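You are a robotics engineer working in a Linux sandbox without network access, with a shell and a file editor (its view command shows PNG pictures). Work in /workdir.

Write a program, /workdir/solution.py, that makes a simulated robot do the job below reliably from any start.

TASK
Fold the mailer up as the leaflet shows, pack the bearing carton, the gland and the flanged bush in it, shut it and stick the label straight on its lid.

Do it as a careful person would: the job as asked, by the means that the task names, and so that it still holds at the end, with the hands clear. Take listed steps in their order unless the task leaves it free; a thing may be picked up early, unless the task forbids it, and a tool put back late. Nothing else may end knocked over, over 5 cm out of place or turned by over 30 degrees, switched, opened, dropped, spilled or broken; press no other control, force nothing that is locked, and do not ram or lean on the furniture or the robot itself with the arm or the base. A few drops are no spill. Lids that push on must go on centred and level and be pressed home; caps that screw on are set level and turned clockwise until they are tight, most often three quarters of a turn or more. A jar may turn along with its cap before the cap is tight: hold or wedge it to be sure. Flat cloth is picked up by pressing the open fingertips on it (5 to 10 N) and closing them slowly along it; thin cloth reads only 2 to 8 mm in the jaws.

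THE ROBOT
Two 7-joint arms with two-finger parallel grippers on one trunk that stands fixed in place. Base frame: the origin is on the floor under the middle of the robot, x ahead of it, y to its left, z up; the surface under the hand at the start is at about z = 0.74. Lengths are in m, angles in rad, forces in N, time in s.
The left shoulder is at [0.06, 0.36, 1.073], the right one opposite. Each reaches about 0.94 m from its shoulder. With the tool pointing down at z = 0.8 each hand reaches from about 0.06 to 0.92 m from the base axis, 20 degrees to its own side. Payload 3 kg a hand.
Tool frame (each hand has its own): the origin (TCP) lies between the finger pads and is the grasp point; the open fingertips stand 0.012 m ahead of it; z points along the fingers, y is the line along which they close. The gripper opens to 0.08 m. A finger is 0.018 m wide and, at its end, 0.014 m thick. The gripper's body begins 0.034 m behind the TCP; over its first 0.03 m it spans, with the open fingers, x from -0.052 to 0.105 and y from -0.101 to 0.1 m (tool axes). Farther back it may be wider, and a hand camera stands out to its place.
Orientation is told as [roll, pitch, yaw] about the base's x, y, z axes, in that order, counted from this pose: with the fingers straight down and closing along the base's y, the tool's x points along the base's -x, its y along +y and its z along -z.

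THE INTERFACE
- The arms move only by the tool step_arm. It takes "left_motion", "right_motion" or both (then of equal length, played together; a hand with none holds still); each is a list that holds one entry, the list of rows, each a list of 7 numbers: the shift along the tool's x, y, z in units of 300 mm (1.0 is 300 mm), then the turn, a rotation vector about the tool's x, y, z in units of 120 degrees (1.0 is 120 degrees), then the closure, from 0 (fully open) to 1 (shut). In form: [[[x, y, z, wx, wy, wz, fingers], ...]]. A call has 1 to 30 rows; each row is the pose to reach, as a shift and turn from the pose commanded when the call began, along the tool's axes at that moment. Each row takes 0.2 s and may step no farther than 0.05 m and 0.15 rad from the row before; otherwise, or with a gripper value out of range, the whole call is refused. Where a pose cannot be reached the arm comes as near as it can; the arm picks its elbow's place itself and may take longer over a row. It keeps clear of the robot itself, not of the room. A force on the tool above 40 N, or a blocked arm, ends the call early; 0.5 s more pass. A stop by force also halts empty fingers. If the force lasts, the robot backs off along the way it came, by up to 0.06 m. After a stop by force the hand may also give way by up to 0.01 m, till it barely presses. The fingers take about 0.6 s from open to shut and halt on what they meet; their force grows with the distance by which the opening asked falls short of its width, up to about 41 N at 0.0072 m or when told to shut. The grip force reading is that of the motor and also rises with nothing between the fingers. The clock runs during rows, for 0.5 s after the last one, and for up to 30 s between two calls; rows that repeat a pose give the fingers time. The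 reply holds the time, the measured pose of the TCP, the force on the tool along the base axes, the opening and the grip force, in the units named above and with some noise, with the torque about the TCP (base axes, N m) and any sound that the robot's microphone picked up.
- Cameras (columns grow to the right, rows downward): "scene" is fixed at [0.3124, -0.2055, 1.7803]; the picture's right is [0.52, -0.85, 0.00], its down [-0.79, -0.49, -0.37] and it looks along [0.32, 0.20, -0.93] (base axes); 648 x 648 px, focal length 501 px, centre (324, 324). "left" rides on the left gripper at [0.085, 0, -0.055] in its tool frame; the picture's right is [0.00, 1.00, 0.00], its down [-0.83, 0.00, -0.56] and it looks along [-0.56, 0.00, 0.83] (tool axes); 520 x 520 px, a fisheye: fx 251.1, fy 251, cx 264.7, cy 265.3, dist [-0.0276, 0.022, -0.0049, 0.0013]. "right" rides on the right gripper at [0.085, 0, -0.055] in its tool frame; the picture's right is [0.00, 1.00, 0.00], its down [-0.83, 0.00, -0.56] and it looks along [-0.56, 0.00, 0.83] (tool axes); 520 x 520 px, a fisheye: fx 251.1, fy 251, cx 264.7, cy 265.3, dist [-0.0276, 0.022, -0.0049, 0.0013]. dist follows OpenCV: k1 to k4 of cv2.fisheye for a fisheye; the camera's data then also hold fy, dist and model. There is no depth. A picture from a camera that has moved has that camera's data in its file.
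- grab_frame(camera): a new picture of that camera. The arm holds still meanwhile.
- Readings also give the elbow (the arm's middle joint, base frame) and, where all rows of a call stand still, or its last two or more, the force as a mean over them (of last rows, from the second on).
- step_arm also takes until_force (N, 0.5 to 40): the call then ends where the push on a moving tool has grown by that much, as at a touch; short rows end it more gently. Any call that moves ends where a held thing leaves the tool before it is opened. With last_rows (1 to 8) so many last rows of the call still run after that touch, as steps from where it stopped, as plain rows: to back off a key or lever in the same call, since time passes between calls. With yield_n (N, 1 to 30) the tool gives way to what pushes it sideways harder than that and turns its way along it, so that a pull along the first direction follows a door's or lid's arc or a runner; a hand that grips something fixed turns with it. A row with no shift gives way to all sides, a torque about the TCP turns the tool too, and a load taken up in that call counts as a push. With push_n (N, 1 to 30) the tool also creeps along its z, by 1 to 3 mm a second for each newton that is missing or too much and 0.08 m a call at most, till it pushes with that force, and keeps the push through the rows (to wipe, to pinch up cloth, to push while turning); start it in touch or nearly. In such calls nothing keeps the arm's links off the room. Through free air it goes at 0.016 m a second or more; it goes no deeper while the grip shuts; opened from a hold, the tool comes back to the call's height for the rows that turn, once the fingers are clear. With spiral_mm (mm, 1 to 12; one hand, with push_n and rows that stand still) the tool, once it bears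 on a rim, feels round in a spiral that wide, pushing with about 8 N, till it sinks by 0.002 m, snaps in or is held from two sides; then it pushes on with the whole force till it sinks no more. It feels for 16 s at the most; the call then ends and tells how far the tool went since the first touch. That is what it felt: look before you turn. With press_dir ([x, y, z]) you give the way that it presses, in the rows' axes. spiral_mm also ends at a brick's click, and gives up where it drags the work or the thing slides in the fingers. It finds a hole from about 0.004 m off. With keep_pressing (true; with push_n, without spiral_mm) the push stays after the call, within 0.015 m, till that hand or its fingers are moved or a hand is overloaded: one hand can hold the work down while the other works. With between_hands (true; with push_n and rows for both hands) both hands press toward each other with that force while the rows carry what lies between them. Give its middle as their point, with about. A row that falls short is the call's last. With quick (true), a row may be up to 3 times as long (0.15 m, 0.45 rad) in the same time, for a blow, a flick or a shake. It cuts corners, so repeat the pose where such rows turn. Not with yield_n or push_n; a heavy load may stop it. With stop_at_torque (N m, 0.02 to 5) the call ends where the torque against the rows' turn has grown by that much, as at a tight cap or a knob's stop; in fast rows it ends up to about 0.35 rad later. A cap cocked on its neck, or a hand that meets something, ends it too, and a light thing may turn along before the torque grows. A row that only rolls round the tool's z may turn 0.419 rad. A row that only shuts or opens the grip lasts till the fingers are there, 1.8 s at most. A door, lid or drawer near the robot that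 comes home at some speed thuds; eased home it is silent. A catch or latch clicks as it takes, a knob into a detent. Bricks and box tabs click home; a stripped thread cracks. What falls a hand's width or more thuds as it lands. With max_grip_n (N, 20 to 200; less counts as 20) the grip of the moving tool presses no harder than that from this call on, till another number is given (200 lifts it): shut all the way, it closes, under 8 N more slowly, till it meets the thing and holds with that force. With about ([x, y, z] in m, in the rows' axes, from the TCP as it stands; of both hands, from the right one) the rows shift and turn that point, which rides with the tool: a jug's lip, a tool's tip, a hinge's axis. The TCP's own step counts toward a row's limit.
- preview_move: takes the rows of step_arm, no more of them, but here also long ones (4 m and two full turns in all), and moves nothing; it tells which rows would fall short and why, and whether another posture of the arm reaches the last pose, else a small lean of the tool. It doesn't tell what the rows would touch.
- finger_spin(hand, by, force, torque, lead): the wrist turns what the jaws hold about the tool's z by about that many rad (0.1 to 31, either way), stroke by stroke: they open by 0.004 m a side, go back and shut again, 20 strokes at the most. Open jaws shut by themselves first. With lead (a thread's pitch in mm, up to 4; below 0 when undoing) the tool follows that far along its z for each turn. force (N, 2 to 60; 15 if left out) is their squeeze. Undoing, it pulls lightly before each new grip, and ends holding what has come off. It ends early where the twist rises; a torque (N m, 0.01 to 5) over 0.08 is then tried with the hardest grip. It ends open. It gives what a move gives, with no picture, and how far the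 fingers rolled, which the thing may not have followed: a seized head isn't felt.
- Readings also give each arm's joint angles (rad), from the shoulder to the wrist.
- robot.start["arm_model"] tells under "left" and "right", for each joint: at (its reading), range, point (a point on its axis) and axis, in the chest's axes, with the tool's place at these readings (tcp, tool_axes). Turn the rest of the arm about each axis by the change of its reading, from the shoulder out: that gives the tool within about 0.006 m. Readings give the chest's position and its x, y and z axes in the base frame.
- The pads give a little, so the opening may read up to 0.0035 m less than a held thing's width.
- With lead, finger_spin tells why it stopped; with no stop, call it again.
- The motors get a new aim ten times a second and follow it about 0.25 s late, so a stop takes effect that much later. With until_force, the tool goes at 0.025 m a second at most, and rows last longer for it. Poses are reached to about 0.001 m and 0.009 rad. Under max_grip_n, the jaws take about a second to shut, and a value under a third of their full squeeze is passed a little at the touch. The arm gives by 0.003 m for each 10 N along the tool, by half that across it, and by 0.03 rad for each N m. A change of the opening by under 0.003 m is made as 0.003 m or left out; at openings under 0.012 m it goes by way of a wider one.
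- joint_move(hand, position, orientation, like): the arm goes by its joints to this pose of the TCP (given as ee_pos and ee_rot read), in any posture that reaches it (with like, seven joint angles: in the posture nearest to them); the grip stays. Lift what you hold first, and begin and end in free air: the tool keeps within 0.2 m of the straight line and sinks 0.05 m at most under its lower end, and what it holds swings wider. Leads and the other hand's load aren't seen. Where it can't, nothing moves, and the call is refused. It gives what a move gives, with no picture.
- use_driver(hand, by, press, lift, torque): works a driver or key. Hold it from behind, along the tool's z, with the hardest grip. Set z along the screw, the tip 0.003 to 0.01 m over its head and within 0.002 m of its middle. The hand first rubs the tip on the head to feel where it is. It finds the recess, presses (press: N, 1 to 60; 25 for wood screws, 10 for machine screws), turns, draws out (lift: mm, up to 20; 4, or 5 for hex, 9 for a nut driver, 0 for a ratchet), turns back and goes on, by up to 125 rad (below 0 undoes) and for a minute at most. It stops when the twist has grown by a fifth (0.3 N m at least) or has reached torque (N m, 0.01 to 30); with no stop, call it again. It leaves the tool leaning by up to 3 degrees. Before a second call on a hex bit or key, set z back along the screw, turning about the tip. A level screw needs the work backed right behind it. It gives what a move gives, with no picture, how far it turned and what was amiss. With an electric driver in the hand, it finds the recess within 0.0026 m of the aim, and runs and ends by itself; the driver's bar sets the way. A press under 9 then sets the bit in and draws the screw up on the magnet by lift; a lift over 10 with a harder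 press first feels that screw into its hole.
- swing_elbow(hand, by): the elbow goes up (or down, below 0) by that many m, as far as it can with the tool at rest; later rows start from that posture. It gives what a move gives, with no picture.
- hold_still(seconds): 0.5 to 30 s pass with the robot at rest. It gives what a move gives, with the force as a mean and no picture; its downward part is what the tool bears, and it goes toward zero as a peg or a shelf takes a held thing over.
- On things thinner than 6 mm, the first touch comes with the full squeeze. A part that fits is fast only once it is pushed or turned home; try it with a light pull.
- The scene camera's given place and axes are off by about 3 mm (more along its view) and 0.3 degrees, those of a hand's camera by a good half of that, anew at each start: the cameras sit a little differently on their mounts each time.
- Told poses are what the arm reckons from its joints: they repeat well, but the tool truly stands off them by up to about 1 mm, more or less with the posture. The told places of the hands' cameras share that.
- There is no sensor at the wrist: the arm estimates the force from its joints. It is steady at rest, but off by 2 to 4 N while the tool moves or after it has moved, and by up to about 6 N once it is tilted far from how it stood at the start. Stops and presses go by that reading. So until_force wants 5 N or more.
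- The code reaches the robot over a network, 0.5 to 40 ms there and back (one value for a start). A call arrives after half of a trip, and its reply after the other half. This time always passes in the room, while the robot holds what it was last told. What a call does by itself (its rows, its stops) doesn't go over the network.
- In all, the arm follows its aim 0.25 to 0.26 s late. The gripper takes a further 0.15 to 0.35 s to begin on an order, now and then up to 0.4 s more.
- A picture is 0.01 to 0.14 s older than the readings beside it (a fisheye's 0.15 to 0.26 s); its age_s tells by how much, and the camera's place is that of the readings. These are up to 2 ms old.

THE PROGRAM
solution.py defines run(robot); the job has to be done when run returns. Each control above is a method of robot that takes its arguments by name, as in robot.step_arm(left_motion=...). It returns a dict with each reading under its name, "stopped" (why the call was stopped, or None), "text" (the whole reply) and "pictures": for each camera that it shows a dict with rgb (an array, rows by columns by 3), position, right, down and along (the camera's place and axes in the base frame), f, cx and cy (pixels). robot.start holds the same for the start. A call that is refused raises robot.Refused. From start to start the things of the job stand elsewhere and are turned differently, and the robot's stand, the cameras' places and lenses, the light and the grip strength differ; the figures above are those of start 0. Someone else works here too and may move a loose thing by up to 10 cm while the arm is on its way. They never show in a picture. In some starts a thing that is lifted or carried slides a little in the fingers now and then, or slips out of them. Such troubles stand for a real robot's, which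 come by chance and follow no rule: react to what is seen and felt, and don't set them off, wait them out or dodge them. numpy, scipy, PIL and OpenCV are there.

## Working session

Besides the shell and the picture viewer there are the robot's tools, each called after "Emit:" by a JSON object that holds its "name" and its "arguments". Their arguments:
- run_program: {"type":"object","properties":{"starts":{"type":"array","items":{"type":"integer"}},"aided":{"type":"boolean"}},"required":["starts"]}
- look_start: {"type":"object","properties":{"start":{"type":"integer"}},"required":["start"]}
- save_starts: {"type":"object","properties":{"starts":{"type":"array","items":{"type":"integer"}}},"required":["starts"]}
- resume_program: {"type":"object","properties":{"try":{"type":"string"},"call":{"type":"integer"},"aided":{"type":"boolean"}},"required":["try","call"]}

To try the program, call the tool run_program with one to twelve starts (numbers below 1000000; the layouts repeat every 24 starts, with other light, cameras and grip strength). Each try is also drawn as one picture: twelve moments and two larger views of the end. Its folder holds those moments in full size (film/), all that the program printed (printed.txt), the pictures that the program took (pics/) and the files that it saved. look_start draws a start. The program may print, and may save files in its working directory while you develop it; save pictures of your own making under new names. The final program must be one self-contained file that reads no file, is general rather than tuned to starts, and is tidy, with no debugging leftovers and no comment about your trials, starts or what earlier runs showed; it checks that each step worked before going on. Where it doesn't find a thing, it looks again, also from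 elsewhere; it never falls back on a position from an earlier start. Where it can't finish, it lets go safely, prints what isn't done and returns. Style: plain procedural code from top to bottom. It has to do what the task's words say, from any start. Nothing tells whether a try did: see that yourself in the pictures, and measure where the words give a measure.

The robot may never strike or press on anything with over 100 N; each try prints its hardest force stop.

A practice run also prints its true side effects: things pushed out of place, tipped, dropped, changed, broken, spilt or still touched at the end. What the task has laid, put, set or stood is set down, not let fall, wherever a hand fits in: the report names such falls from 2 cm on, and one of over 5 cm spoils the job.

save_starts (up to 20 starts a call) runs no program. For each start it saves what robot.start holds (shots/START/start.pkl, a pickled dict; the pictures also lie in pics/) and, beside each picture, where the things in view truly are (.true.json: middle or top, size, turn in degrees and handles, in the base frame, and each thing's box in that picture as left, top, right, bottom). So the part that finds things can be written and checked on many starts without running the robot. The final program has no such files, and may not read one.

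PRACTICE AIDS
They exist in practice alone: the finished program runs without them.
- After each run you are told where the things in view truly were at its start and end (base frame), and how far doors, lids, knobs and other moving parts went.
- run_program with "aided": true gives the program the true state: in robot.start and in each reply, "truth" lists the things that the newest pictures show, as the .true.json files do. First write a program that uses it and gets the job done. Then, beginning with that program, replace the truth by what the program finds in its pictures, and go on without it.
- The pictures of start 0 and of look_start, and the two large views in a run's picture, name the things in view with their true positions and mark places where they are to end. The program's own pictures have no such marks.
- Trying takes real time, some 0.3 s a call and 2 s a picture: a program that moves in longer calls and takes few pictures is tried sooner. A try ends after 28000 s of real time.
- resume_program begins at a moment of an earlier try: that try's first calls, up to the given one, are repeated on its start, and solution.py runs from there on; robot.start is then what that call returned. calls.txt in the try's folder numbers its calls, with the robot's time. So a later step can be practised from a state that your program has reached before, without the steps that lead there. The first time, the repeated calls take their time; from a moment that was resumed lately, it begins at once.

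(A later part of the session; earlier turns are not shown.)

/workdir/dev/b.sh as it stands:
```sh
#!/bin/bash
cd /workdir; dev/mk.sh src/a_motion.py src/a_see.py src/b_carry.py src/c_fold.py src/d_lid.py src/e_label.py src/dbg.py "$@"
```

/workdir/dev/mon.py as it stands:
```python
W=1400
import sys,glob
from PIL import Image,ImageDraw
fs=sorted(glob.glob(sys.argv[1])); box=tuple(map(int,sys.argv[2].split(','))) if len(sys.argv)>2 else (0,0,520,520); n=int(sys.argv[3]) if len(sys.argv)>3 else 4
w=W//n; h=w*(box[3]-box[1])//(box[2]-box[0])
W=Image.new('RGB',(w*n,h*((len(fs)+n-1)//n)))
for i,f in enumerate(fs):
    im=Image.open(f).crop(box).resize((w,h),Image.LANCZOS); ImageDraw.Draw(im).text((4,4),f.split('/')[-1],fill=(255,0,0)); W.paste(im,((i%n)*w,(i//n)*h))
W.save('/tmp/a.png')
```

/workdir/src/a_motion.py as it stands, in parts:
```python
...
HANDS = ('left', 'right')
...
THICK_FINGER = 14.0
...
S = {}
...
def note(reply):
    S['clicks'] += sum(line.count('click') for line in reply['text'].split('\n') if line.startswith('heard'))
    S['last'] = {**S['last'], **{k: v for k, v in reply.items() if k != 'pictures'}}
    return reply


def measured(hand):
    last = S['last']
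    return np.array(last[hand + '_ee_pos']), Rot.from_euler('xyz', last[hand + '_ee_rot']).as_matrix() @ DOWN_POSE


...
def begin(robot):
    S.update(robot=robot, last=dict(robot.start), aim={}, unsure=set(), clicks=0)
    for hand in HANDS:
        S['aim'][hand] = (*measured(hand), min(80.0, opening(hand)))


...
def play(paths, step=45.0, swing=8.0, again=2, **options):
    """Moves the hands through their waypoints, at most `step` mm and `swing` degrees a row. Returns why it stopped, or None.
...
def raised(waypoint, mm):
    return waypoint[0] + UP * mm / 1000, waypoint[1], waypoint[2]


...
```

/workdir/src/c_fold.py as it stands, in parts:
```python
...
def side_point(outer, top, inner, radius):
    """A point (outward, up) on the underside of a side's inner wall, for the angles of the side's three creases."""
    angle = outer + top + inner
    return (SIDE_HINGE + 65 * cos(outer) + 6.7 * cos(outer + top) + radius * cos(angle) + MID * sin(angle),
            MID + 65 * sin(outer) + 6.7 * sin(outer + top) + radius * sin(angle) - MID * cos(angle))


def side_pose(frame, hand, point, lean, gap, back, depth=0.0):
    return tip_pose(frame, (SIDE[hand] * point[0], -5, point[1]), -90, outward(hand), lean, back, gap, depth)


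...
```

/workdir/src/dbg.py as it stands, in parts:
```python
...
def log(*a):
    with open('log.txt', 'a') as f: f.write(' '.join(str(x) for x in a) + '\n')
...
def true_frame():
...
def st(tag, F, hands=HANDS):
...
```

View /workdir/runs/178_start265/film.png

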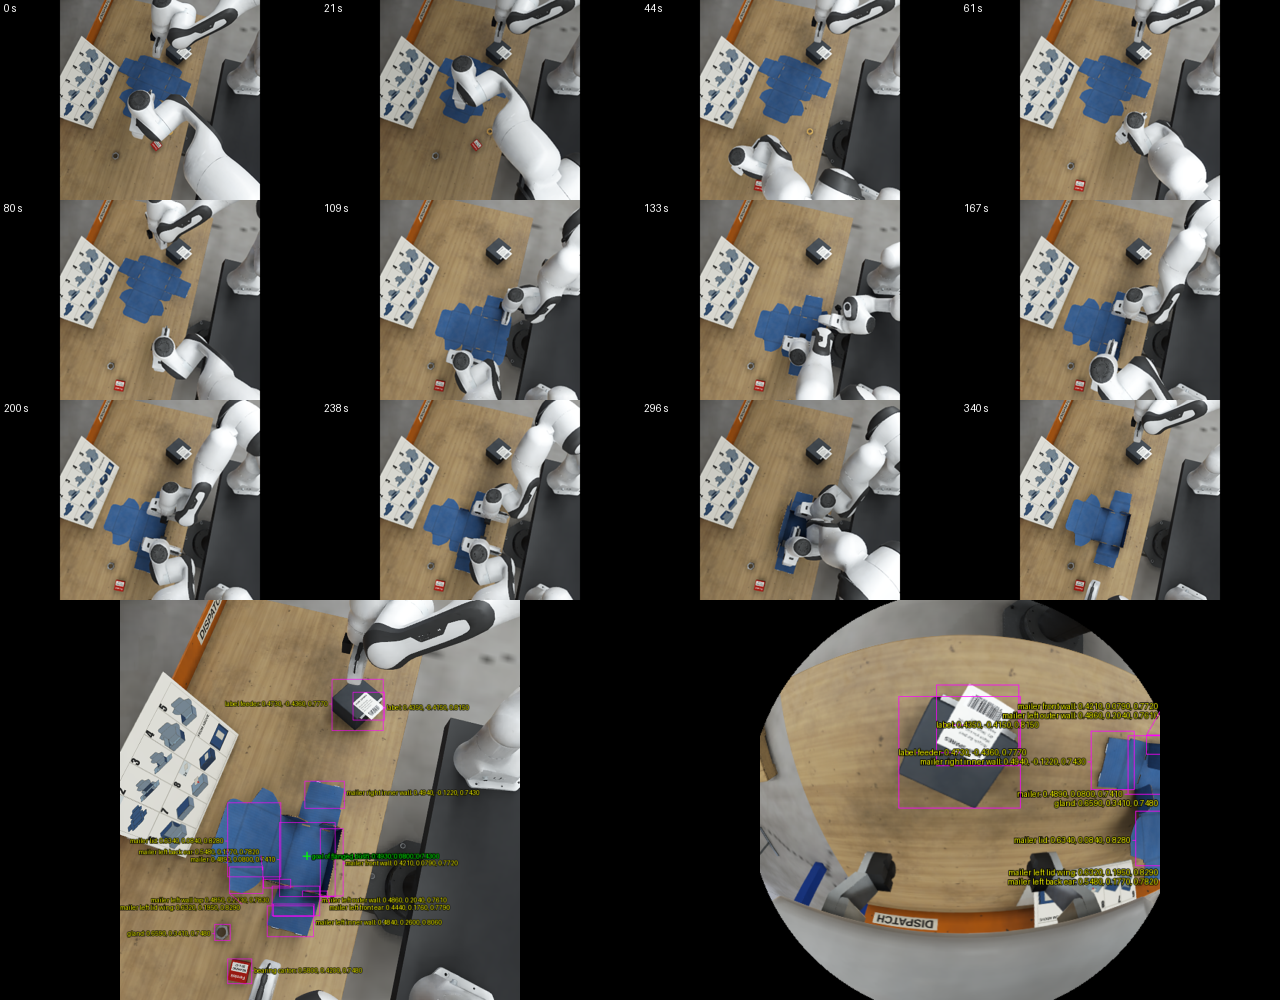

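```bash
cd /workdir; cat src/c_fold.py; ls runs/178_start265 runs/178_start265/pics | tail -30
```

```text
# ---------------------------------------------------------------- folding

WALL_HINGE, WALL_HEIGHT = 59.0, 64.5
EAR_HINGE, EAR_LENGTH = 94.9, 55.0
SIDE_HINGE = 98.3
PINCH_X, PINCH_ROLL = 76.0, 10.0
PINCH_FORCE = 32
LIFT_DEPTH = 17.0
CLAMP_RADIUS = 34.0


def outward(hand):
    return 90 - 90 * SIDE[hand]


def front_pose(frame, hand, point, tilt, roll, gap, offset=(0, 0, 0), twist=0.0):
    """A hand whose fingers close across the front wall: tilted toward the robot, and rolled to its own side.

    The offset (mm: outward, toward the lid, along the fingers) names the place in the hand that lies at the point.
    """
    lean = turn(UP, frame[2] + twist) @ turn((1, 0, 0), tilt) @ turn((0, 1, 0), roll * SIDE[hand])
    return place(frame, point) - lean @ (np.multiply(offset, (SIDE[hand], 1, -1))) / 1000, lean @ turn(UP, outward(hand) + 180) @ DOWN_POSE, gap


def front_point(hand, angle, radius, outside=0.0):
    return (SIDE[hand] * PINCH_X, -WALL_HINGE - radius * cos(angle) - outside * sin(angle), MID + radius * sin(angle) - outside * cos(angle))


def pinch_pose(frame, hand, angle=90, radius=52, gap=0, roll=PINCH_ROLL):
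    return front_pose(frame, hand, front_point(hand, angle, radius), 90 - angle, roll, gap)


def tipped(frame, holder, angle, waypoint):
    """A waypoint that goes along when the mailer is tipped about the floor's edge on the holding hand's side."""
    pivot = place(frame, (SIDE[holder] * SIDE_HINGE, 0, 0))
    tip = turn(heading(frame[2] + 90), SIDE[holder] * angle)
    return pivot + tip @ (waypoint[0] - pivot), tip @ waypoint[1], waypoint[2]


def floor_pose(frame, z):
    return tip_pose(frame, (-50, 20, z), 180, 180, 18, -HALF_FINGER)


def raise_front_wall(frame, hand):
    """The other hand holds the floor down. A finger lifts the front wall where it overhangs the table, takes it and stands it upright."""
    def pushing(angle, tilt, beyond=-0.5, gap=80, back=0):
        return front_pose(frame, hand, front_point(hand, angle, WALL_HEIGHT + beyond, MID), tilt, 0, gap, (0, -gap / 2, TIP - LIFT_DEPTH + back))

    def pinching(angle):
        return pinch_pose(frame, hand, angle, WALL_HEIGHT + TIP - LIFT_DEPTH, roll=0)
    holder = OTHER[hand]
    start = {holder: floor_pose(frame, 18), hand: pushing(0, 17, 5, back=38)}
    travel_both({key: raised(pose, 70) for key, pose in start.items()}, 120)
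    check(not has_moved(*HANDS), 'the mailer has moved')
    move_both({key: [pose] for key, pose in start.items()})
    move_both({holder: [floor_pose(frame, 6)], hand: [pushing(0, 17, 4, back=22)]}, step=6)
    move_both({holder: [floor_pose(frame, -2.3)], hand: [pushing(0, 17, 3.5)]}, step=2.5); st('beside', frame)
    move(hand, pushing(0, 17, -1), step=2)
    move(hand, pushing(8, 24, -1), pushing(16, 32, -1), pushing(26, 40), step=4, swing=3)
    move(hand, *[pushing(angle, min(40, 90 - angle)) for angle in (34, 42, 50, 55)], step=6)
    move(hand, *[pushing(55, 35, gap=gap) for gap in range(74, 7, -6)], *[pinching(55)] * 3, max_grip_n=200); st('pinched', frame)
    check(holds_card(hand), 'the front wall was not caught')
    travel(holder, look_pose(S['work'], holder), 130)
    move(hand, *[pinching(angle) for angle in (62, 70, 80, 90)], step=6); st('upright', frame)


def take_front_wall(hand, radius=52, angle=90):
    """Pinches the front wall, unless the hand has it already. A wall that has sprung back is stood up again."""
    for tries in range(3):
        if holds_card(hand):
            return
        if tries:
            back_off(hand)
            look(hand, {}, {'front wall': 55})
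        frame, now = S['frame'], angle if angle_of('front wall') > 80 else angle_of('front wall')
        travel(hand, pinch_pose(frame, hand, now, 90, 30), 120)
        if not (play({hand: [pinch_pose(frame, hand, now, radius + 6, 30)]}, step=12) or play({hand: [pinch_pose(frame, hand, now, radius, 30)]}, step=2)):
            grip(hand, 0, 3, max_grip_n=PINCH_FORCE)
            move(hand, *[pinch_pose(frame, hand, between, radius) for between in np.linspace(now, angle, 3)[1:]], step=6); st('taken', frame)
            S['folds']['front wall'] = 90
    check(holds_card(hand), 'the front wall is not in the fingers')


def leave_front_wall(hand):
    let_go(hand, 30)
    above = pinch_pose(S['frame'], hand, 90, 92, 30)
    move(hand, above, (above[0] + 0.05 * heading(S['frame'][2] + outward(hand)) + 0.03 * UP, None, None))


def bring_to_work():
    """Slides the blank to the table's edge, raises its front wall there, and draws it back by that wall to where it is folded."""
    S['work'] = work_frame()
    for _ in range(3):
        bring_to_edge()
        attempt(raise_front_wall, S['frame'], 'right')
        if holds_card('right'):
            break
        travel_both({hand: look_pose(S['frame'], hand) for hand in HANDS}, 200)
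        see_mailer(HANDS, {}, {'front wall': 25})
    check(holds_card('right'), 'the front wall could not be raised')
    radius = WALL_HEIGHT + TIP - LIFT_DEPTH + 0.5
    for _ in range(3):
        take_front_wall('right', radius)
        move('right', *[pinch_pose(frame, 'right', radius=radius, roll=0) for frame in way_to_work(S['frame'])], step=20); st('drawn', S['work'])
        S['frame'] = S['work']
        look('left', {'front wall': 90}, {'front wall': 55})
        if holds_card('right') and apart(S['frame'], S['work']) < 25:
            return
    raise Trouble('the mailer could not be drawn back from the edge')


def crease_front_wall(frame, hand):
    """The other hand holds the blank down while the front finger sweeps the wall far over, so that it springs back less."""
    def holding(z):
        return tip_pose(frame, (-45, 110, z), 180, 180, 22, -HALF_FINGER, 80)

    def sweep(angle, gap=40, roll=24):
        return front_pose(frame, hand, front_point(hand, angle, 50, MID), 0, roll, gap, (HALF_FINGER, -gap / 2, TIP))
    travel(OTHER[hand], holding(12), 120)
    move(OTHER[hand], holding(-3), step=3); st('held' + walls(frame), frame)
    move(hand, *[sweep(86, gap, 0) for gap in (12, 12, 12, 24, 40)], *[sweep(angle) for angle in (86, 100, 110, 120, 130, 140, 150, 150, 150)], step=8); st('over' + walls(frame), frame)
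    move(hand, *[sweep(angle) for angle in (135, 120, 105, 86)], *[pinch_pose(frame, hand, gap=gap) for gap in (24, 12, 0, 0, 0)], step=12, max_grip_n=PINCH_FORCE); st('again' + walls(frame), frame)


def fold_front_ear(frame, hand):
    """The shut fingers sweep the upright front wall's ear round, nearly onto the wall; it springs back to square."""
    side = SIDE[hand]

    def sweep(angle, z=40):
        ahead = MID + 9.3 * abs(sin(angle)) + 17 * abs(cos(angle))
        point = (side * (EAR_HINGE + 38 * cos(angle) + ahead * sin(angle)), -WALL_HINGE + 38 * sin(angle) - ahead * cos(angle), z)
        return tip_pose(frame, point, outward(hand), outward(hand), 20)
    travel(hand, sweep(-15, 75), 100)
    move(hand, sweep(-15), *[sweep(angle) for angle in range(0, 166, 15)], sweep(172), sweep(176), sweep(176), step=14); st('swept', frame)
    move(hand, *[sweep(angle) for angle in (160, 140, 120, 100, 80)], sweep(80, 90), step=20); st('rest', frame)


def back_ear_pose(frame, hand, angle, lean, under=0.0, radius=EAR_LENGTH):
    """The shut fingers' inner side touches the flat back wall's ear at a radius, with the tips `under` mm beyond that."""
    reach = radius * cos(angle) + MID * sin(angle) - under * sin(lean)
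    z = MID + radius * sin(angle) - MID * cos(angle) - under * cos(lean)
    return tip_pose(frame, (SIDE[hand] * (EAR_HINGE + reach), 84, z), outward(hand), outward(hand), lean, HALF_FINGER)


def fold_back_ear(frame, hand):
    """The other hand tips the blank so that the fingers get under the back ear, and they fold it right over."""
    holder = OTHER[hand]
    hold = S['aim'][holder]

    def ear(tip, *pose):
        return tipped(frame, holder, tip, back_ear_pose(frame, hand, *pose))

    def holding(tip):
        return raised(tipped(frame, holder, tip, hold), 0 if angle_of(holder + ' front ear') else EAR_LENGTH * sin(tip))
    travel(hand, ear(8, 0, 33, 0, EAR_LENGTH + 30), 100)
    move(holder, holding(8), swing=3); st('tipped', frame)
    move(hand, ear(8, 0, 33, 17, EAR_LENGTH + 12), ear(8, 0, 33, 17, EAR_LENGTH + 1), step=8)
    steps = [(8, 8, 33, 16), (8, 18, 33, 14), (8, 28, 33, 12), (6, 38, 31, 11), (3, 50, 28, 11), (0, 62, 20, 11)]
    move_both({hand: [ear(*step) for step in steps], holder: [holding(step[0]) for step in steps]}, step=8); st('ear up', frame)
    over = [ear(0, angle, 0, 0, EAR_LENGTH - 11) for angle in (90, 105, 120, 135, 150, 161, 167, 170, 172, 173, 174, 174)]
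    move(hand, ear(0, 76, 10, 11), *over, step=12); st('over', frame)
    move(hand, *over[4::-1], ear(0, 80, 0, -30), step=20); st('rest', frame)


def raise_back_wall(frame, hand):
    """The hand swings the back wall up by its standing ear, and the blank gives a little under the pull.

    The other hand then leans the front wall in, so that its body presses the other back ear down and keeps the back wall up.
    """
    holder, start = OTHER[hand], angle_of('back wall')

    def holding(angle, gap=0):
        hinge = WALL_HINGE - np.interp(angle, (start, start + (68 - start) * 0.3, 68, 96), (0, 11, 13, 2))
        point = (SIDE[hand] * EAR_HINGE, hinge + 41 * cos(angle) - 47 * sin(angle), MID + 41 * sin(angle) + 47 * cos(angle))
        return tip_pose(frame, point, -90, -90, np.interp(angle, (68, 96), (-12, 15)), gap=gap, depth=TIP)
    move(holder, pinch_pose(frame, holder, 78, CLAMP_RADIUS), swing=4)
    travel(hand, raised(holding(start, 44), 35), 110)
    move(hand, holding(start, 44), step=12)
    grip(hand, 0, 3, max_grip_n=20); st('ear held', frame)
    check(holds_card(hand), 'the back ear is not in the fingers')
    move(hand, *[holding(angle) for angle in (*np.arange(start + 4, 96, 4), 96, 96, 94)], step=6); st('back up' + walls(frame), frame)
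    clamp = [pinch_pose(frame, holder, angle, CLAMP_RADIUS) for angle in (88, 94.5)]
    move(holder, *clamp, raised(clamp[-1], -5), step=2, swing=1.5); st('clamped' + walls(frame), frame)
    let_go(hand, 30)
    move(hand, raised(S['aim'][hand], 70)); st('off' + walls(frame), frame)


def square_ears(frame, hand):
    """Nudges both standing ears in: one that has swung out over the side would keep it from rising."""
    strokes = [tip_pose(frame, (SIDE[hand] * x, y, 45), -90, -90, lean) for y, lean in ((-18, 0), (14, 20)) for x in (150, 104, 104, 150)]
    travel(hand, strokes[0], 130)
    move(hand, *strokes, step=12); st('squared', frame)


def side_point(outer, top, inner, radius):
    """A point (outward, up) on the underside of a side's inner wall, for the angles of the side's three creases."""
    angle = outer + top + inner
    return (SIDE_HINGE + 65 * cos(outer) + 6.7 * cos(outer + top) + radius * cos(angle) + MID * sin(angle),
            MID + 65 * sin(outer) + 6.7 * sin(outer + top) + radius * sin(angle) - MID * cos(angle))


def side_pose(frame, hand, point, lean, gap, back, depth=0.0):
    return tip_pose(frame, (SIDE[hand] * point[0], -5, point[1]), -90, outward(hand), lean, back, gap, depth)


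def raise_side(frame, hand):
    """The other hand tips the mailer so that a finger gets under the side, and it creases the outer wall upright."""
    holder = OTHER[hand]
    hold = S['aim'][holder]

    def pushing(tip, outer, flex, radius=61):
        lean = np.clip(72 - outer, -8, 38) + tip * 0.5
        return tipped(frame, holder, tip, side_pose(frame, hand, side_point(outer, flex, flex, radius), lean, 80, -40, 19))
    travel(hand, pushing(7, 0, 0, 85), 130)
    move(holder, tipped(frame, holder, 7, hold), swing=3); st('tipped', frame)
    move(hand, pushing(7, 0, 0, 63), step=8); st('under', frame)
    steps = [(7, 2, 2), (4, 6, 6), (0, 14, 8)]
    move_both({hand: [pushing(*step) for step in steps], holder: [tipped(frame, holder, step[0], hold) for step in steps]}, step=7); st('level', frame)
    move(hand, *[pushing(0, outer, 8) for outer in (22, 30, 40, 50, 60, 70, 77, 84)], step=11); st('raised', frame)
    move(hand, *[pushing(0, outer, 2) for outer in (70, 55, 40)], side_pose(frame, hand, (235, 160), 20, 80, -40), step=18); st('rest', frame)


def loosen_clamp(hand):
    """The clamping fingers open a little, so that the front wall leans out of the way of the side's top."""
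    move(hand, *[(*raised(S['aim'][hand], -2)[:2], 8)] * 4, step=2); st('loose' + walls(S['frame']), S['frame'])
    grip(hand, 8, 3, push_n=14, keep_pressing=True); st('kept' + walls(S['frame']), S['frame'])
    S['unsure'].add(hand)


def rolling_pose(frame, hand, angle):
    """The inner finger's back, and then its pad, on the inner wall that has been rolled over by this angle in all."""
    top = min(angle - 98, 98)
    lean = np.interp(angle, (185, 245), (15, -4))
    point = side_point(90, top, angle - 90 - top, np.interp(angle, (110, 140, 205, 240), (40, 18, 18, 46)))
    gap = 40 if angle < 175 else (SIDE_HINGE + 2 - point[0] + max(0, (point[1] - 66) * sin(lean))) / cos(lean)
    return side_pose(frame, hand, point, lean, gap, gap / 2 + (THICK_FINGER if angle < 180 - lean else 0))


def squeezing_pose(frame, hand, inner, z, gap=None):
    """The inner fingertip low on the inner wall, the outer finger's root on the outer wall's top."""
    width = max(11, (SIDE_HINGE + MID - inner) * cos(7) + (67 - z) * sin(7))
    return side_pose(frame, hand, (inner, z), -7, width if gap is None else gap, width / 2)


def roll_side(frame, hand):
    """The fingers roll the inner wall over the ears, draw its tabs to their slots, and the palm presses them in till they click."""
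    def upright(outer):
        return raised(side_pose(frame, hand, side_point(outer, 4, 4, 61), 15, 40, 20 + THICK_FINGER), -20)

    def palm(z):
        return side_pose(frame, hand, (95.5, z - TIP), 0, 24, 0)
    move(hand, *[side_pose(frame, hand, (218, z), 20, 40, 20 + THICK_FINGER) for z in (140, 140, 140, 140, 140, 80)], step=30)
    move(hand, *[upright(outer) for outer in (45, 55, 65, 75, 85, 90)], step=12); st('up', frame)
    move(hand, *[rolling_pose(frame, hand, angle) for angle in (110, 125, 140, 160, 170)], step=8); st('a170' + tab(hand) + walls(frame), frame)
    move(hand, *[rolling_pose(frame, hand, angle) for angle in (180, 190, 200, 215, 230, 240, 247)], step=7, max_grip_n=40)
    hold, clicks = S['aim'][OTHER[hand]], S['clicks']
    drawing = [(79, 22), (82, 22), (85, 22.5), (88, 23), (91, 23), (92, 23, 8), (92, 23, 5), (92, 23, 0), (92, 23, 0)]
    for pushing in ([15] * 3, [12] * 18, [11] * 18, [10] * 18):
        stop = play({hand: [squeezing_pose(frame, hand, *at) for at in drawing]}, step=7, max_grip_n=40); st('closed' + tab(hand) + walls(frame), frame)
        stop = stop or play({hand: [squeezing_pose(frame, hand, 92, z, 0) for z in (23, 23, *pushing, 22.5)]}, step=2, max_grip_n=20); st('pushed' + tab(hand) + walls(frame), frame)
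        stop = stop or play({hand: [palm(z) for z in (35, 35, 35, 35, 26, 26, 26, 38)]}, step=2); st('palm' + tab(hand) + walls(frame), frame)
        if stop:
            play({OTHER[hand]: [hold]}, 3, 2)
        if S['clicks'] > clicks:
            move(hand, palm(38), palm(118)); st('off', frame)
            return
    raise Trouble('the tabs of the %s side did not click' % hand)


def fold_ears(hand, radius):
    front, back = {hand + ' front ear': 88}, {hand + ' back ear': 88}
    for _ in range(3):
        take_front_wall(OTHER[hand], radius)
        for ear, step in ((' front ear', fold_front_ear), (' back ear', fold_back_ear)):
            if not angle_of(hand + ear):
                attempt(step, S['frame'], hand)
        look(hand, {**front, **back}, front, back, {}, shift=(0, 110, 0))
        if angle_of(hand + ' front ear') and angle_of(hand + ' back ear'):
            return
    raise Trouble('the %s ears did not fold' % hand)


def fold_back_wall():
    for _ in range(3):
        take_front_wall('right', CLAMP_RADIUS)
        attempt(raise_back_wall, S['frame'], 'left')
        look('left', *[{'back wall': angle} for angle in (88, 65, 45, 25, 0)])
        if angle_of('back wall') > 78:
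            return
        check(angle_of('back wall') < 60, 'the back wall stuck halfway')
    raise Trouble('the back wall did not stay up')


def side_angles(hand, *angles):
    return dict(zip((hand + ' outer wall', hand + ' wall top', hand + ' inner wall'), angles))


def fold_side(hand):
    for _ in range(3):
        attempt(raise_side, S['frame'], hand)
        look(hand, side_angles(hand, 42, 2, 2), side_angles(hand, 20, 2, 2), {})
        if angle_of(hand + ' outer wall') > 25:
            break
    else:
        raise Trouble('the %s side did not rise' % hand)
    if hand == 'left':
        loosen_clamp('right')
    roll_side(S['frame'], hand)
    look(hand, side_angles(hand, 90, 90, 90))


def change_hands(hand, radius, angle=90):
    """One hand takes the front wall over from the other."""
    reset_posture(hand, HOLDING)
    take_front_wall(hand, radius, angle)
    leave_front_wall(OTHER[hand])
    reset_posture(OTHER[hand])
    see_mailer([OTHER[hand]])


def erect():
    """Folds the blank up to an open box. One hand holds the front wall all the time."""
    attempt(crease_front_wall, S['frame'], 'right')
    change_hands('left', 52)
    fold_ears('right', 52)
    change_hands('right', CLAMP_RADIUS)
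    fold_ears('left', CLAMP_RADIUS)
    fold_back_wall()
    fold_side('left')
    change_hands('left', 45, 87.5)
    attempt(square_ears, S['frame'], 'right')
    fold_side('right')
    leave_front_wall('left')
050_left.json
050_left.png
062_left.json
062_left.png
068_left.json
068_left.png
069_right.json
069_right.png
085_left.json
085_left.png
086_right.json
086_right.png
090_left.json
090_left.png
091_right.json
091_right.png
107_left.json
107_left.png
138_right.json
138_right.png
152_right.json
152_right.png
176_left.json
176_left.png
190_left.json
190_left.png
203_left.json
203_left.png
213_left.json
213_left.png
```

```bash
cd /workdir; tail -32 runs/178_start265/calls.txt | cut -c1-220; ls runs/178_start265/ runs/178_start265/film; cat src/a_motion.py | sed -n 95,330p
```

```text
155 280.7 s step_arm
156 281.7 s hold_still
157 281.7 s grab_frame
158 283.4 s step_arm
159 285.5 s step_arm
160 286.6 s step_arm
161 289.3 s step_arm
162 295.9 s step_arm
163 296.6 s step_arm
164 300.1 s step_arm
165 301.8 s step_arm
166 303.4 s step_arm
167 305.4 s step_arm
168 306.4 s hold_still
169 306.4 s grab_frame
170 309.3 s step_arm
171 310.4 s step_arm
172 311.7 s step_arm
173 313.0 s step_arm
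174 316.7 s step_arm
175 319.8 s step_arm
176 321.3 s step_arm
177 322.3 s hold_still
178 322.3 s grab_frame
179 324.1 s step_arm
180 325.2 s step_arm
181 327.7 s step_arm
182 330.3 s step_arm
183 333.2 s step_arm
184 336.3 s step_arm
185 339.0 s step_arm
186 340.5 s step_arm
runs/178_start265/:
calls.txt
film
film.png
pics
printed.txt
solution.py

runs/178_start265/film:
00_0s.png
01_21s.png
02_44s.png
03_61s.png
04_80s.png
05_109s.png
06_133s.png
07_167s.png
08_200s.png
09_238s.png
10_296s.png
11_340s.png


def adopt(hand):
    S['aim'][hand] = (*measured(hand), S['aim'][hand][2])
    S['unsure'].add(hand)


def begin(robot):
    S.update(robot=robot, last=dict(robot.start), aim={}, unsure=set(), clicks=0)
    for hand in HANDS:
        S['aim'][hand] = (*measured(hand), min(80.0, opening(hand)))


def rows_of(paths, step, swing):
    """Cuts the hands' waypoints (position, rotation, gap; None keeps a part) into rows of equal number."""
    now = {hand: S['aim'][hand] for hand in paths}
    rows = {hand: [] for hand in paths}
    for waypoints in zip(*paths.values()):
        goal = {hand: tuple(old if new is None else new for old, new in zip(now[hand], waypoint))
                for hand, waypoint in zip(paths, waypoints)}
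        spin = {hand: Rot.from_matrix(now[hand][1].T @ goal[hand][1]).as_rotvec() for hand in paths}
        count = max(max(np.linalg.norm(goal[hand][0] - now[hand][0]) * 1000 / step,
                        np.degrees(np.linalg.norm(spin[hand])) / swing) for hand in paths)
        count = max(1, int(np.ceil(count - 1e-6)))
        for hand in paths:
            (p0, r0, g0), (p1, _, g1) = now[hand], goal[hand]
            for t in np.arange(1, count + 1) / count:
                rows[hand].append((p0 + t * (p1 - p0), r0 @ Rot.from_rotvec(spin[hand] * t).as_matrix(), g0 + t * (g1 - g0)))
        now = goal
    return rows


def encode(origin, rows):
    p0, r0 = origin[:2]
    return [[[*map(float, r0.T @ (p - p0) / 0.3), *map(float, Rot.from_matrix(r0.T @ r).as_rotvec() / np.radians(120)),
              float(np.clip(1 - gap / 80, 0, 1))] for p, r, gap in rows]]


def holds_card(hand):
    return S['aim'][hand][2] == 0 and 1.5 < opening(hand) < 6


def play(paths, step=45.0, swing=8.0, again=2, **options):
    """Moves the hands through their waypoints, at most `step` mm and `swing` degrees a row. Returns why it stopped, or None.

    It carries on where the fingers have only come off something, or a hand that pinches the card felt a jolt.
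    """
    rows = rows_of(paths, step, swing)
    resting = {hand: [S['aim'][hand]] for hand in HANDS if hand not in paths}
    done, total = 0, len(rows[next(iter(paths))])
    while done < total:
        end = done + 1
        while end < min(total, done + 30) and all(
                np.abs(np.array(encode(S['aim'][hand], rows[hand][end:end + 1]))[0, 0, :6]).max() < 0.98 for hand in paths):
            end += 1
        motions = {hand + '_motion': encode(S['aim'][hand], rows[hand][done:end]) for hand in paths}
        reply = note(S['robot'].step_arm(**motions, **options))
        for hand in paths:
            S['aim'][hand] = rows[hand][end - 1]
        stop = reply['stopped'] or ('out of reach' if 'out of reach' in reply['text'] else None)
        if stop:
            report(stop, reply, options)
            for hand in HANDS if reply['stopped'] else paths:
                adopt(hand)
            where = re.search(r'row (\d+) \((left|right)', stop)
            if not (again and where and ('left the tool' in stop or 'its limit' in stop and 1.5 < opening(where[2]) < 9)):
                return stop
            if resting and 'its limit' in stop:
                play(resting, 3, 2, 0)
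            return play({hand: rows[hand][done + int(where[1]) - 1:] for hand in paths}, step, swing, again - 1, **options)
        done = end
    return None


def move_both(paths, **options):
    stop = play(paths, **options)
    if stop:
        raise Trouble('a move was stopped: %s' % stop)


def move(hand, *waypoints, **options):
    move_both({hand: waypoints}, **options)


def grip(hand, gap, rows=2, **options):
    move(hand, *[(None, None, gap)] * rows, **options)


def let_go(hand, gap):
    grip(hand, gap, 4)


def yaw_of(hand, position, rotation):
    """The hand's yaw (degrees), counted within what its last joint allows at that position."""
    tilt = np.cross(-rotation[:, 2], UP)
    size = np.linalg.norm(tilt)
    upright = turn(tilt / size, np.degrees(np.arctan2(size, -rotation[2, 2]))) @ rotation if size > 1e-6 else rotation
    middle = yaw_middle(hand, position)
    return middle + wrap(np.degrees(np.arctan2(-upright[1, 0], -upright[0, 0])) - middle)


def from_shoulder(hand, position):
    """Level distance (m) and heading of a position from the hand's shoulder."""
    dx, dy = position[0] - 0.06, position[1] + 0.36 * SIDE[hand]
    return np.hypot(dx, dy), np.degrees(np.arctan2(dy, dx))


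def yaw_middle(hand, position):
    return from_shoulder(hand, position)[1] + 45 * SIDE[hand]


def route(hand, goal, height):
    """Waypoints to a goal through free air: up to a height (mm, of the TCP), across, and down."""
    p0, r0, g0 = S['aim'][hand]
    p1, r1, g1 = goal
    z = TABLE + height / 1000
    y0, y1 = yaw_of(hand, p0, r0), yaw_of(hand, p1, r1)
    lean0, lean1 = (Rot.from_matrix(r @ (turn(UP, y) @ DOWN_POSE).T).as_rotvec() for r, y in ((r0, y0), (r1, y1)))
    a, b = (np.array([p[0], p[1], max(p[2], z)]) for p in (p0, p1))
    nearest = min(0.34, from_shoulder(hand, a)[0], from_shoulder(hand, b)[0])
    across = []
    for t in (1 / 3, 2 / 3, 1):
        reach, azimuth = from_shoulder(hand, a + t * (b - a))
        across.append((a + t * (b - a) + heading(azimuth) * max(0, nearest - reach),
                       Rot.from_rotvec(lean0 + t * (lean1 - lean0)).as_matrix() @ turn(UP, y0 + t * (y1 - y0)) @ DOWN_POSE, g1))
    return [(a, r0, g0)] + across + [goal]


def go_by_joints(hand, goal, posture=WORKING):
    """Goes to a pose high over the table in a posture that keeps the elbow and the wrist away from the other arm.

    Where the joints find no way to that pose, it goes by one nearby.
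    """
    for shift in ((0, 0, 0), (0.04, 0, 0.02), (0, 0, 0.06), (0, 0.06, 0.02), (0, -0.06, 0.02), (-0.07, 0, 0.05)):
        try:
            note(S['robot'].joint_move(hand=hand, position=(goal[0] + shift).tolist(), like=posture[hand],
                                       orientation=Rot.from_matrix(goal[1] @ DOWN_POSE).as_euler('xyz').tolist()))
            break
        except S['robot'].Refused as refusal:
            print('Trying another way, as %s.' % refusal)
    adopt(hand)
    move(hand, goal)


def travel_both(goals, height=130):
    """Goes to poses in free air. After a stop, that is where the hand's aim is read anew."""
    stop = play({hand: route(hand, goal, height) for hand, goal in goals.items()})
    check(stop in (None, 'out of reach'), 'a move was stopped: %s' % stop)
    for hand, goal in goals.items():
        if stop and play({hand: route(hand, goal, height)}):
            play({hand: [raised(S['aim'][hand], 100)]}); log('POSTURE', hand)
            go_by_joints(hand, raised(goal, max(0, 280 - 1000 * (goal[0][2] - TABLE))))
            move(hand, goal)
    for hand in S['unsure'] & set(goals):
        adopt(hand)
        move(hand, goals[hand])
        S['unsure'].discard(hand)


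def travel(hand, goal, height=130):
    travel_both({hand: goal}, height)


def raised(waypoint, mm):
    return waypoint[0] + UP * mm / 1000, waypoint[1], waypoint[2]


def back_off(hand):
    """Opens the fingers a little, and draws the hand back along them and up."""
    adopt(hand)
    position, rotation, _ = S['aim'][hand]
    clear = position - 0.04 * rotation[:, 2]
    play({hand: [(None, None, min(80, opening(hand) + 14))] * 4 + [(clear, None, None), (clear + 0.06 * UP, None, None)]}, step=15)
```

```bash
cd /workdir; python3 dev/mon.py 'runs/178_start265/pics/2*_left.png' 0,0,520,520 2
```

```text
(no output)
```

View /tmp/a.png

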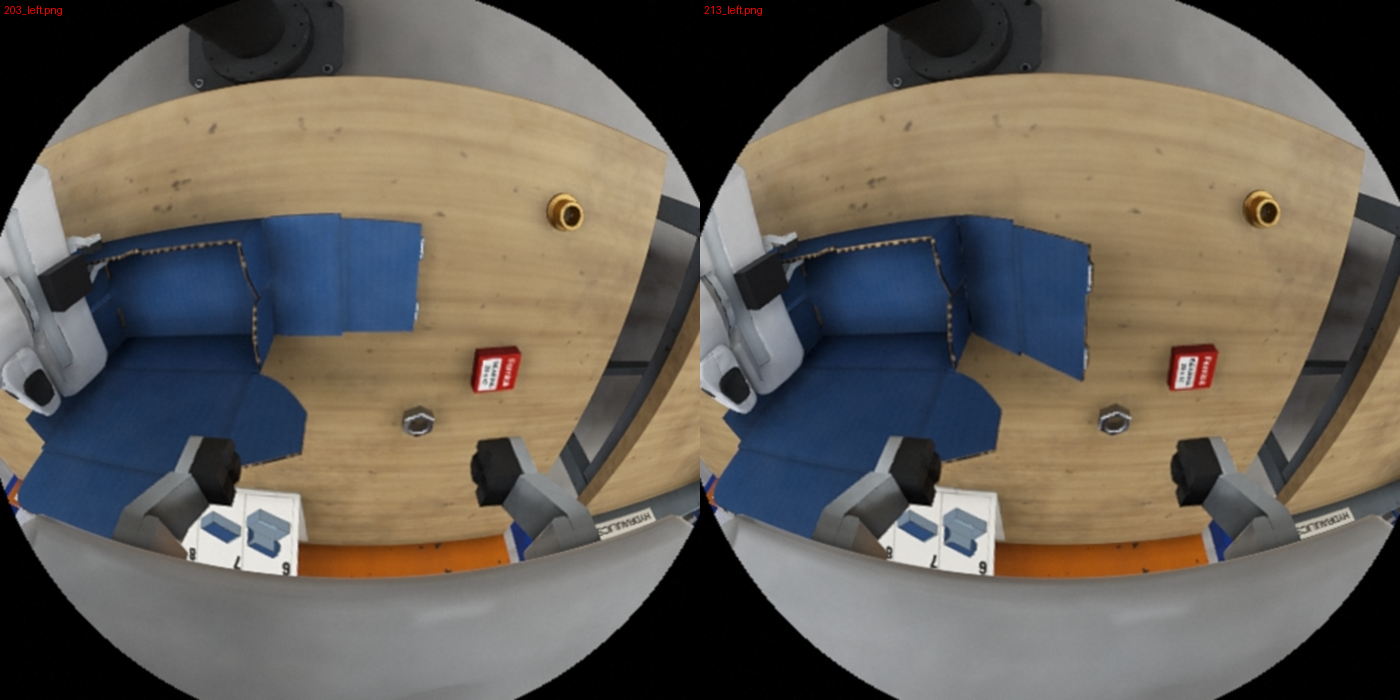

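```bash
cd /workdir; cat src/dbg.py; grep -ln "roll_side\|loosen" src/t*.py bak/c1[5-7]/t*.py; sed -n 330,400p src/a_motion.py; grep -n "^def look\b\|^def look(" -A32 src/*.py | cut -d- -f3- | head -60
```

```text
import pickle
SHOW=('none',)
from PIL import Image
def log(*a):
    with open('log.txt', 'a') as f: f.write(' '.join(str(x) for x in a) + '\n')
def report(stop, reply, options):
    if 'until_force' not in options or 'limit' in stop or 'reach' in stop:
        log('STOP', stop[:90], [l[40:200] for l in reply['text'].split('\n') if 'out of reach' in l], [reply[h+'_joint angles'] for h in HANDS])
def snap(cam, name=None):
    if cam != 'scene': note(S['robot'].hold_still(seconds=0.5))
    pic = note(S['robot'].grab_frame(camera=cam))['pictures'][cam]
    if name:
        pickle.dump((pic, S['last']), open(name + '.pkl', 'wb')); Image.fromarray(pic['rgb']).save(name + '.png')
    return pic
def truth(): return {t['name']: t for t in S['last'].get('truth', [])}
def tangles(): return {n[7:]: t['now'] for n, t in truth().items() if 'now' in t}
PAN = {'front wall': (None, (0, -59), (-1, 0), (0, -91.3)), 'back wall': (None, (0, 59), (1, 0), (0, 91.6)),
       'lid': ('back wall', (0, 124.1), (1, 0), (0, 181.4)), 'tuck flap': ('lid', (0, 238.7), (1, 0), (0, 267.7))}
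for s_, n_ in ((1, 'right'), (-1, 'left')):
    PAN[n_ + ' outer wall'] = (None, (s_ * 98.3, 0), (0, -s_), (s_ * 131, 0))
    PAN[n_ + ' wall top'] = (n_ + ' outer wall', (s_ * 163.3, 0), (0, -s_), (s_ * 166.8, 0))
    PAN[n_ + ' inner wall'] = (n_ + ' wall top', (s_ * 170, 0), (0, -s_), (s_ * 202.2, 0))
    PAN[n_ + ' front ear'] = ('front wall', (s_ * 94.9, -92.2), (0, -s_), (s_ * 121.3, -90.1))
    PAN[n_ + ' back ear'] = ('back wall', (s_ * 94.9, 92.3), (0, -s_), (s_ * 121.3, 90.2))
    PAN[n_ + ' lid wing'] = ('lid', (s_ * 86.9, 179.9), (0, -s_), (s_ * 111, 182.1))
def fkp(name, A, pt):
    pt = np.array(pt, float)
    while name:
        par, pv, ax, _ = PAN[name]; pv = np.array([*pv, 1.5])
        pt = pv + turn([*ax, 0.0], A[name]) @ (pt - pv); name = par
    return pt
def true_frame():
    Tt = truth(); A = tangles(); a = []; b = []
    if 'mailer' in Tt: a.append([0, 0, 1.5]); b.append(Tt['mailer']['centre'])
    for n in A:
        for key, pt, nm in (('pivot', PAN[n][1], PAN[n][0]), ('centre', PAN[n][3], n)):
            try: a.append(fkp(nm, A, [*pt, 1.5])); b.append(Tt['mailer ' + n][key])
            except KeyError: pass
    if not a: return None
    a = np.array(a)[:, :2] / 1000; b = np.array(b)[:, :2]; am = a.mean(0); bm = b.mean(0); a -= am; b = b - bm
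    y = np.degrees(np.arctan2((a[:, 0] * b[:, 1] - a[:, 1] * b[:, 0]).sum(), (a * b).sum())) if np.abs(a).max() > 0.04 else Tt['mailer']['yaw']
    return (*(bm - turn(UP, y)[:2, :2] @ am), y)
def short(n): return {'lid': 'lid', 'tuck flap': 'tuck'}.get(n) or ''.join(w[0] for w in n.split())
def st(tag, F, hands=HANDS):
    out = [tag, 't%.1f' % S['last']['time']]
    for h in hands:
        out.append('%s(%.1f %.1f %.1f) F(%.0f %.0f %.0f) g%.1f' % (h[0].upper(), *local(F, measured(h)[0]), *(force(h) @ turn(UP, F[2])), opening(h)))
    G = true_frame()
    if G: out.append('M(%.1f %.1f %.1f)' % (*local(F, [*G[:2], 0])[:2], wrap(G[2] - F[2])))
    m = truth().get('mailer')
    if m and m['tilt']: out.append('tilt%d' % m['tilt'])
    out.append(' '.join('%s=%.0f' % (short(n), a) for n, a in sorted(tangles().items()) if abs(a) >= 1.5 and (short(n) in SHOW or not SHOW)))
    out += [l[:50] for l in S['last']['text'].split('\n') if 'click' in l or 'thud' in l or 'crack' in l]
    log(*out); remember()
KEEP=('aim','mount','angles','folds','parts','frame','edge','label','work','todo')
def remember():
    with open('aims.pkl', 'ab') as f: pickle.dump((S['last']['time'], np.r_[measured('left')[0], measured('right')[0]], {k:S[k] for k in KEEP if k in S}), f)
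def recall(slack=0.35):
    import glob,os
    now = np.r_[measured('left')[0], measured('right')[0]]
    for path in sorted(glob.glob('/workdir/runs/*/aims.pkl'))[::-1]:
        f = open(path, 'rb'); best=None
        while True:
            try: t, p, aim = pickle.load(f)
            except EOFError: break
            if abs(t - S['last']['time']) < 0.35 and np.abs(p - now).max() < 0.001: best=aim
        if best:
            S.update(best); S.setdefault("folds",dict(S["angles"])); S['room']=np.load(os.path.dirname(path)+'/room.npy').astype(np.float32); np.save('room.npy',S['room'].astype(np.float16)); return
    log('NO AIM FOUND')
def stage(steps):
    S['todo']=len(steps); np.save('room.npy',S['room'].astype(np.float16)); st('== STAGE done, %d left'%len(steps),S['frame'],[])
    if len(steps)<=STOP_AT: del steps[:]
STOP_AT=0; FIRST=None
def resumed(steps):
    if S['last']['time'] < 1: return steps
    recall(); steps=steps[len(steps)-S['todo']:]
    if FIRST: steps[0]=('first',FIRST)
    return steps
def failed(e):
    log('TROUBLE', e); st('trouble',S.get('frame',BASE)); snap('scene', 'trouble')
COUNT=[0]
def keep(pictures,tag,extra=None):
    remember(); COUNT[0]+=1; raw=[{k:v for k,v in p.items() if k in ('rgb','position','right','down','along','f','fy','cx','cy','dist','hand','age_s')} for p in pictures]
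    pickle.dump((raw,S['last'],{k:S[k] for k in KEEP if k in S},extra),open('v%02d_%s.pkl'%(COUNT[0],tag),'wb')); return 'v%02d'%COUNT[0]
def mine(n): return n.replace(' flap','').replace('lid wing','wing')
def true_angles():
    A={mine(n):a for n,a in tangles().items()}; return A
def vet(pictures,frame,fitted,options,misfits):
    guess=options[int(np.argmin(misfits))]; n=keep(pictures,'mailer',options); G=true_frame(); m='fit '+'/'.join('%.0f'%(1000*v) for v in misfits)
    if not G: log(n,'t%.1f'%S['last']['time'],m,np.round(frame,4),' '.join('%s=%.0f'%(short(k),a) for k,a in fitted.items() if abs(a-guess[k])>3)); return
    A=true_angles(); e=[*local(G,[*frame[:2],0])[:2],wrap(frame[2]-G[2])]
    log(n,''.join(p['hand'][0] for p in pictures),'t%.1f'%S['last']['time'],m,'err(%.1f %.1f %.1f)'%tuple(e),'moved %.1f'%apart(G,S.get('frame',G)),' '.join('%s=%.0f/%s'%(short(k),a,'%.0f'%A[k] if k in A else '?') for k,a in fitted.items() if (k in A and abs(A[k]-a)>4) or abs(a-guess[k])>4), 'VISION OFF' if max(abs(e[0]),abs(e[1]),3*abs(e[2]))>3 else '')
def vet_part(pictures,name,score,frame):
    n=keep(pictures,'part',name); t=truth().get(name); k=PART_CORNERS[name]
    log(n,name,'%.2f'%score,np.round(frame,3),t and 'err(%.1f %.1f %.0f) tilt %d'%(*(np.array(frame[:2])-t['centre'][:2])*1000,wrap(frame[2]-t['yaw']-90,360/k) if k else 0,t['tilt']))
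def vet_label(pictures,score,frame):
    n=keep(pictures,'label'); t=truth().get('label')
    log(n,'label %.2f'%score,np.round(frame,3),t and 'err(%.1f %.1f %.1f)'%(*local((*t['centre'][:2],t['yaw']),[*frame[:2],0])[:2],wrap(frame[2]-t['yaw'])))
def where():
    T=truth(); F=true_frame() or S['frame']; log('parts',[(n[0],*np.round(local(F,T[n]['centre'])).astype(int).tolist(),T[n].get('tilt')) for n in PART_WIDTH if n in T])
def lab(tag,F):
    snap('right','label_'+tag); t=truth().get('label'); G=true_frame() or F
    log('label',tag,'t%.1f'%S['last']['time'],'g%.1f'%opening('right'),t and (np.round(local(G,t['centre']),1).tolist(),round(float(wrap(t['yaw']-G[2])),1),t['tilt'],t['foot_top_z']),tangles().get('lid')); remember()
def hz():
    t=truth().get('mailer front wall')
    return t and round((t['handles'][0][2] if 'handles' in t else t['centre'][2])*1000-741.5,1)
def see():
    snap('scene'); snap('left'); snap('right'); return true_frame()
def tab(n='left'):
    A=tangles(); 
    try:
        b,t,i=A[n+' outer wall'],A[n+' wall top'],A[n+' inner wall']; a=b+t+i
        return ' [%.1f %.1f %.1f tabX %.1f z %.1f]'%(b,t,i,98.3+65*cos(b)+6.7*cos(b+t)+66*cos(a),1.5+65*sin(b)+6.7*sin(b+t)+66*sin(a))
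    except KeyError: return ''
def tilt_of(F,h):
    R=turn(UP,F[2]).T@measured(h)[1]
    return -np.degrees(np.arctan2(R[1,2],-R[2,2]))
def walls(F):
    A=tangles(); T=truth(); bw=A.get('back wall')
    if bw is None:
        for n in ('left','right'):
            e=T.get('mailer %s back ear'%n)
            if e: a=np.array(e['axis'])*np.sign(e['axis'][2])@turn(UP,F[2]); bw=np.degrees(np.arctan2(a[2],a[1]))
    return ' fw %.1f bw %.1f'%(A.get('front wall',0),bw or 0)
def lb(tag,F=None): pass
def force(hand): return np.array(S['last'][hand + '_wrist_force'])
def borrow(run, todo, **extra):
    f=open('/workdir/runs/%s/aims.pkl'%run,'rb'); best=None
    while best is None or best.get('todo')!=todo: best=pickle.load(f)[2]
    aim=S['aim']; S.update(best); S['aim']=aim; S['unsure']=set(HANDS); S['mount']={h:np.zeros(6) for h in HANDS}
    S['room']=np.load('/workdir/runs/%s/room.npy'%run).astype(np.float32); np.save('room.npy',S['room'].astype(np.float16)); S.update(extra)
src/a_see.py:374:def look(hand, *folds, shift=(0, 0, 0)):
    travel(hand, look_pose(S['frame'], hand, shift), 200)
    return see_mailer([hand], *folds)


def angle_of(crease):
    return S['angles'].get(crease, 0)


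def see_part(name, pictures=()):
    """Finds a part in the pictures at hand, or else looks for it from high over the table. Returns its frame."""
    for spot in (None, (470, 330, 280), (600, 330, 280), (470, 160, 300)):
        if spot:
            travel('left', tip_pose(BASE, spot, 180, gap=80), 290)
            pictures = take_pictures('left')
        score, frame = max([find_part(picture, name) for picture in pictures] + [(0, BASE)]); vet_part(pictures, name, score, frame)
        if score > 0.6:
            S['parts'][name] = frame
            return frame
    raise Trouble('the %s was not found' % name)


def see_label(pictures, around, reach):
    for spot in (None, (520, -400, 290), (680, -400, 290)):
        if spot:
            travel('right', tip_pose(BASE, spot, 180, gap=80), 290)
            pictures, around, reach = take_pictures('right'), FEEDER_SIDE, 0.24
        score, frame = find_label(pictures, around, reach); vet_label(pictures, score, frame)
        if score > 0.8:
            S['label'] = frame
            return frame
    raise Trouble('the label was not found')
```

```bash
cd /workdir; cat > src/t1.py <<'E'
SHOW=('low','lwt','liw','lfe','lbe','fw','bw')
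from scipy.optimize import least_squares
def setup(robot):
    begin(robot); S.update(mount={h:np.zeros(6) for h in HANDS},parts={})
    def res(f):
        p,R,_=side_pose(f,'left',(218,80),20,40,20+THICK_FINGER); q,Q=measured('left')
        return np.r_[(p-q)*1000, 5*np.degrees(Rot.from_matrix(R.T@Q).as_rotvec())]
    F=tuple(least_squares(res,(0.49,0.08,-90)).x); S['frame']=F
    S['aim']['left']=(*S['aim']['left'][:2],40); S['aim']['right']=(*S['aim']['right'][:2],8)
    quick('a'); log('frame',F,'true',true_frame(),np.round(res(F),2)); st('start',F)
    return F
def quick(name,cams=('left',)):
    for c in cams: Image.fromarray(note(S['robot'].grab_frame(camera=c))['pictures'][c]['rgb']).save('q_%s_%s.png'%(name,c))
def joints():
    log([ (h,S['last'][h+'_joint angles'],S['last'][h+'_elbow']) for h in HANDS])
def run(robot):
    frame=setup(robot); hand='left'
    def upright(outer):
        return raised(side_pose(frame, hand, side_point(outer, 4, 4, 61), 15, 40, 20 + THICK_FINGER), -20)
    joints()
    stop=play({hand:[upright(outer) for outer in (45, 55, 65, 75, 85, 90)]}, step=12); log(S['last']['text'][:1500]); quick('b',('scene','right','left')); st('up %s'%stop, frame); joints()
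E
dev/b.sh src/t1.py
```

```text
(no output)
```

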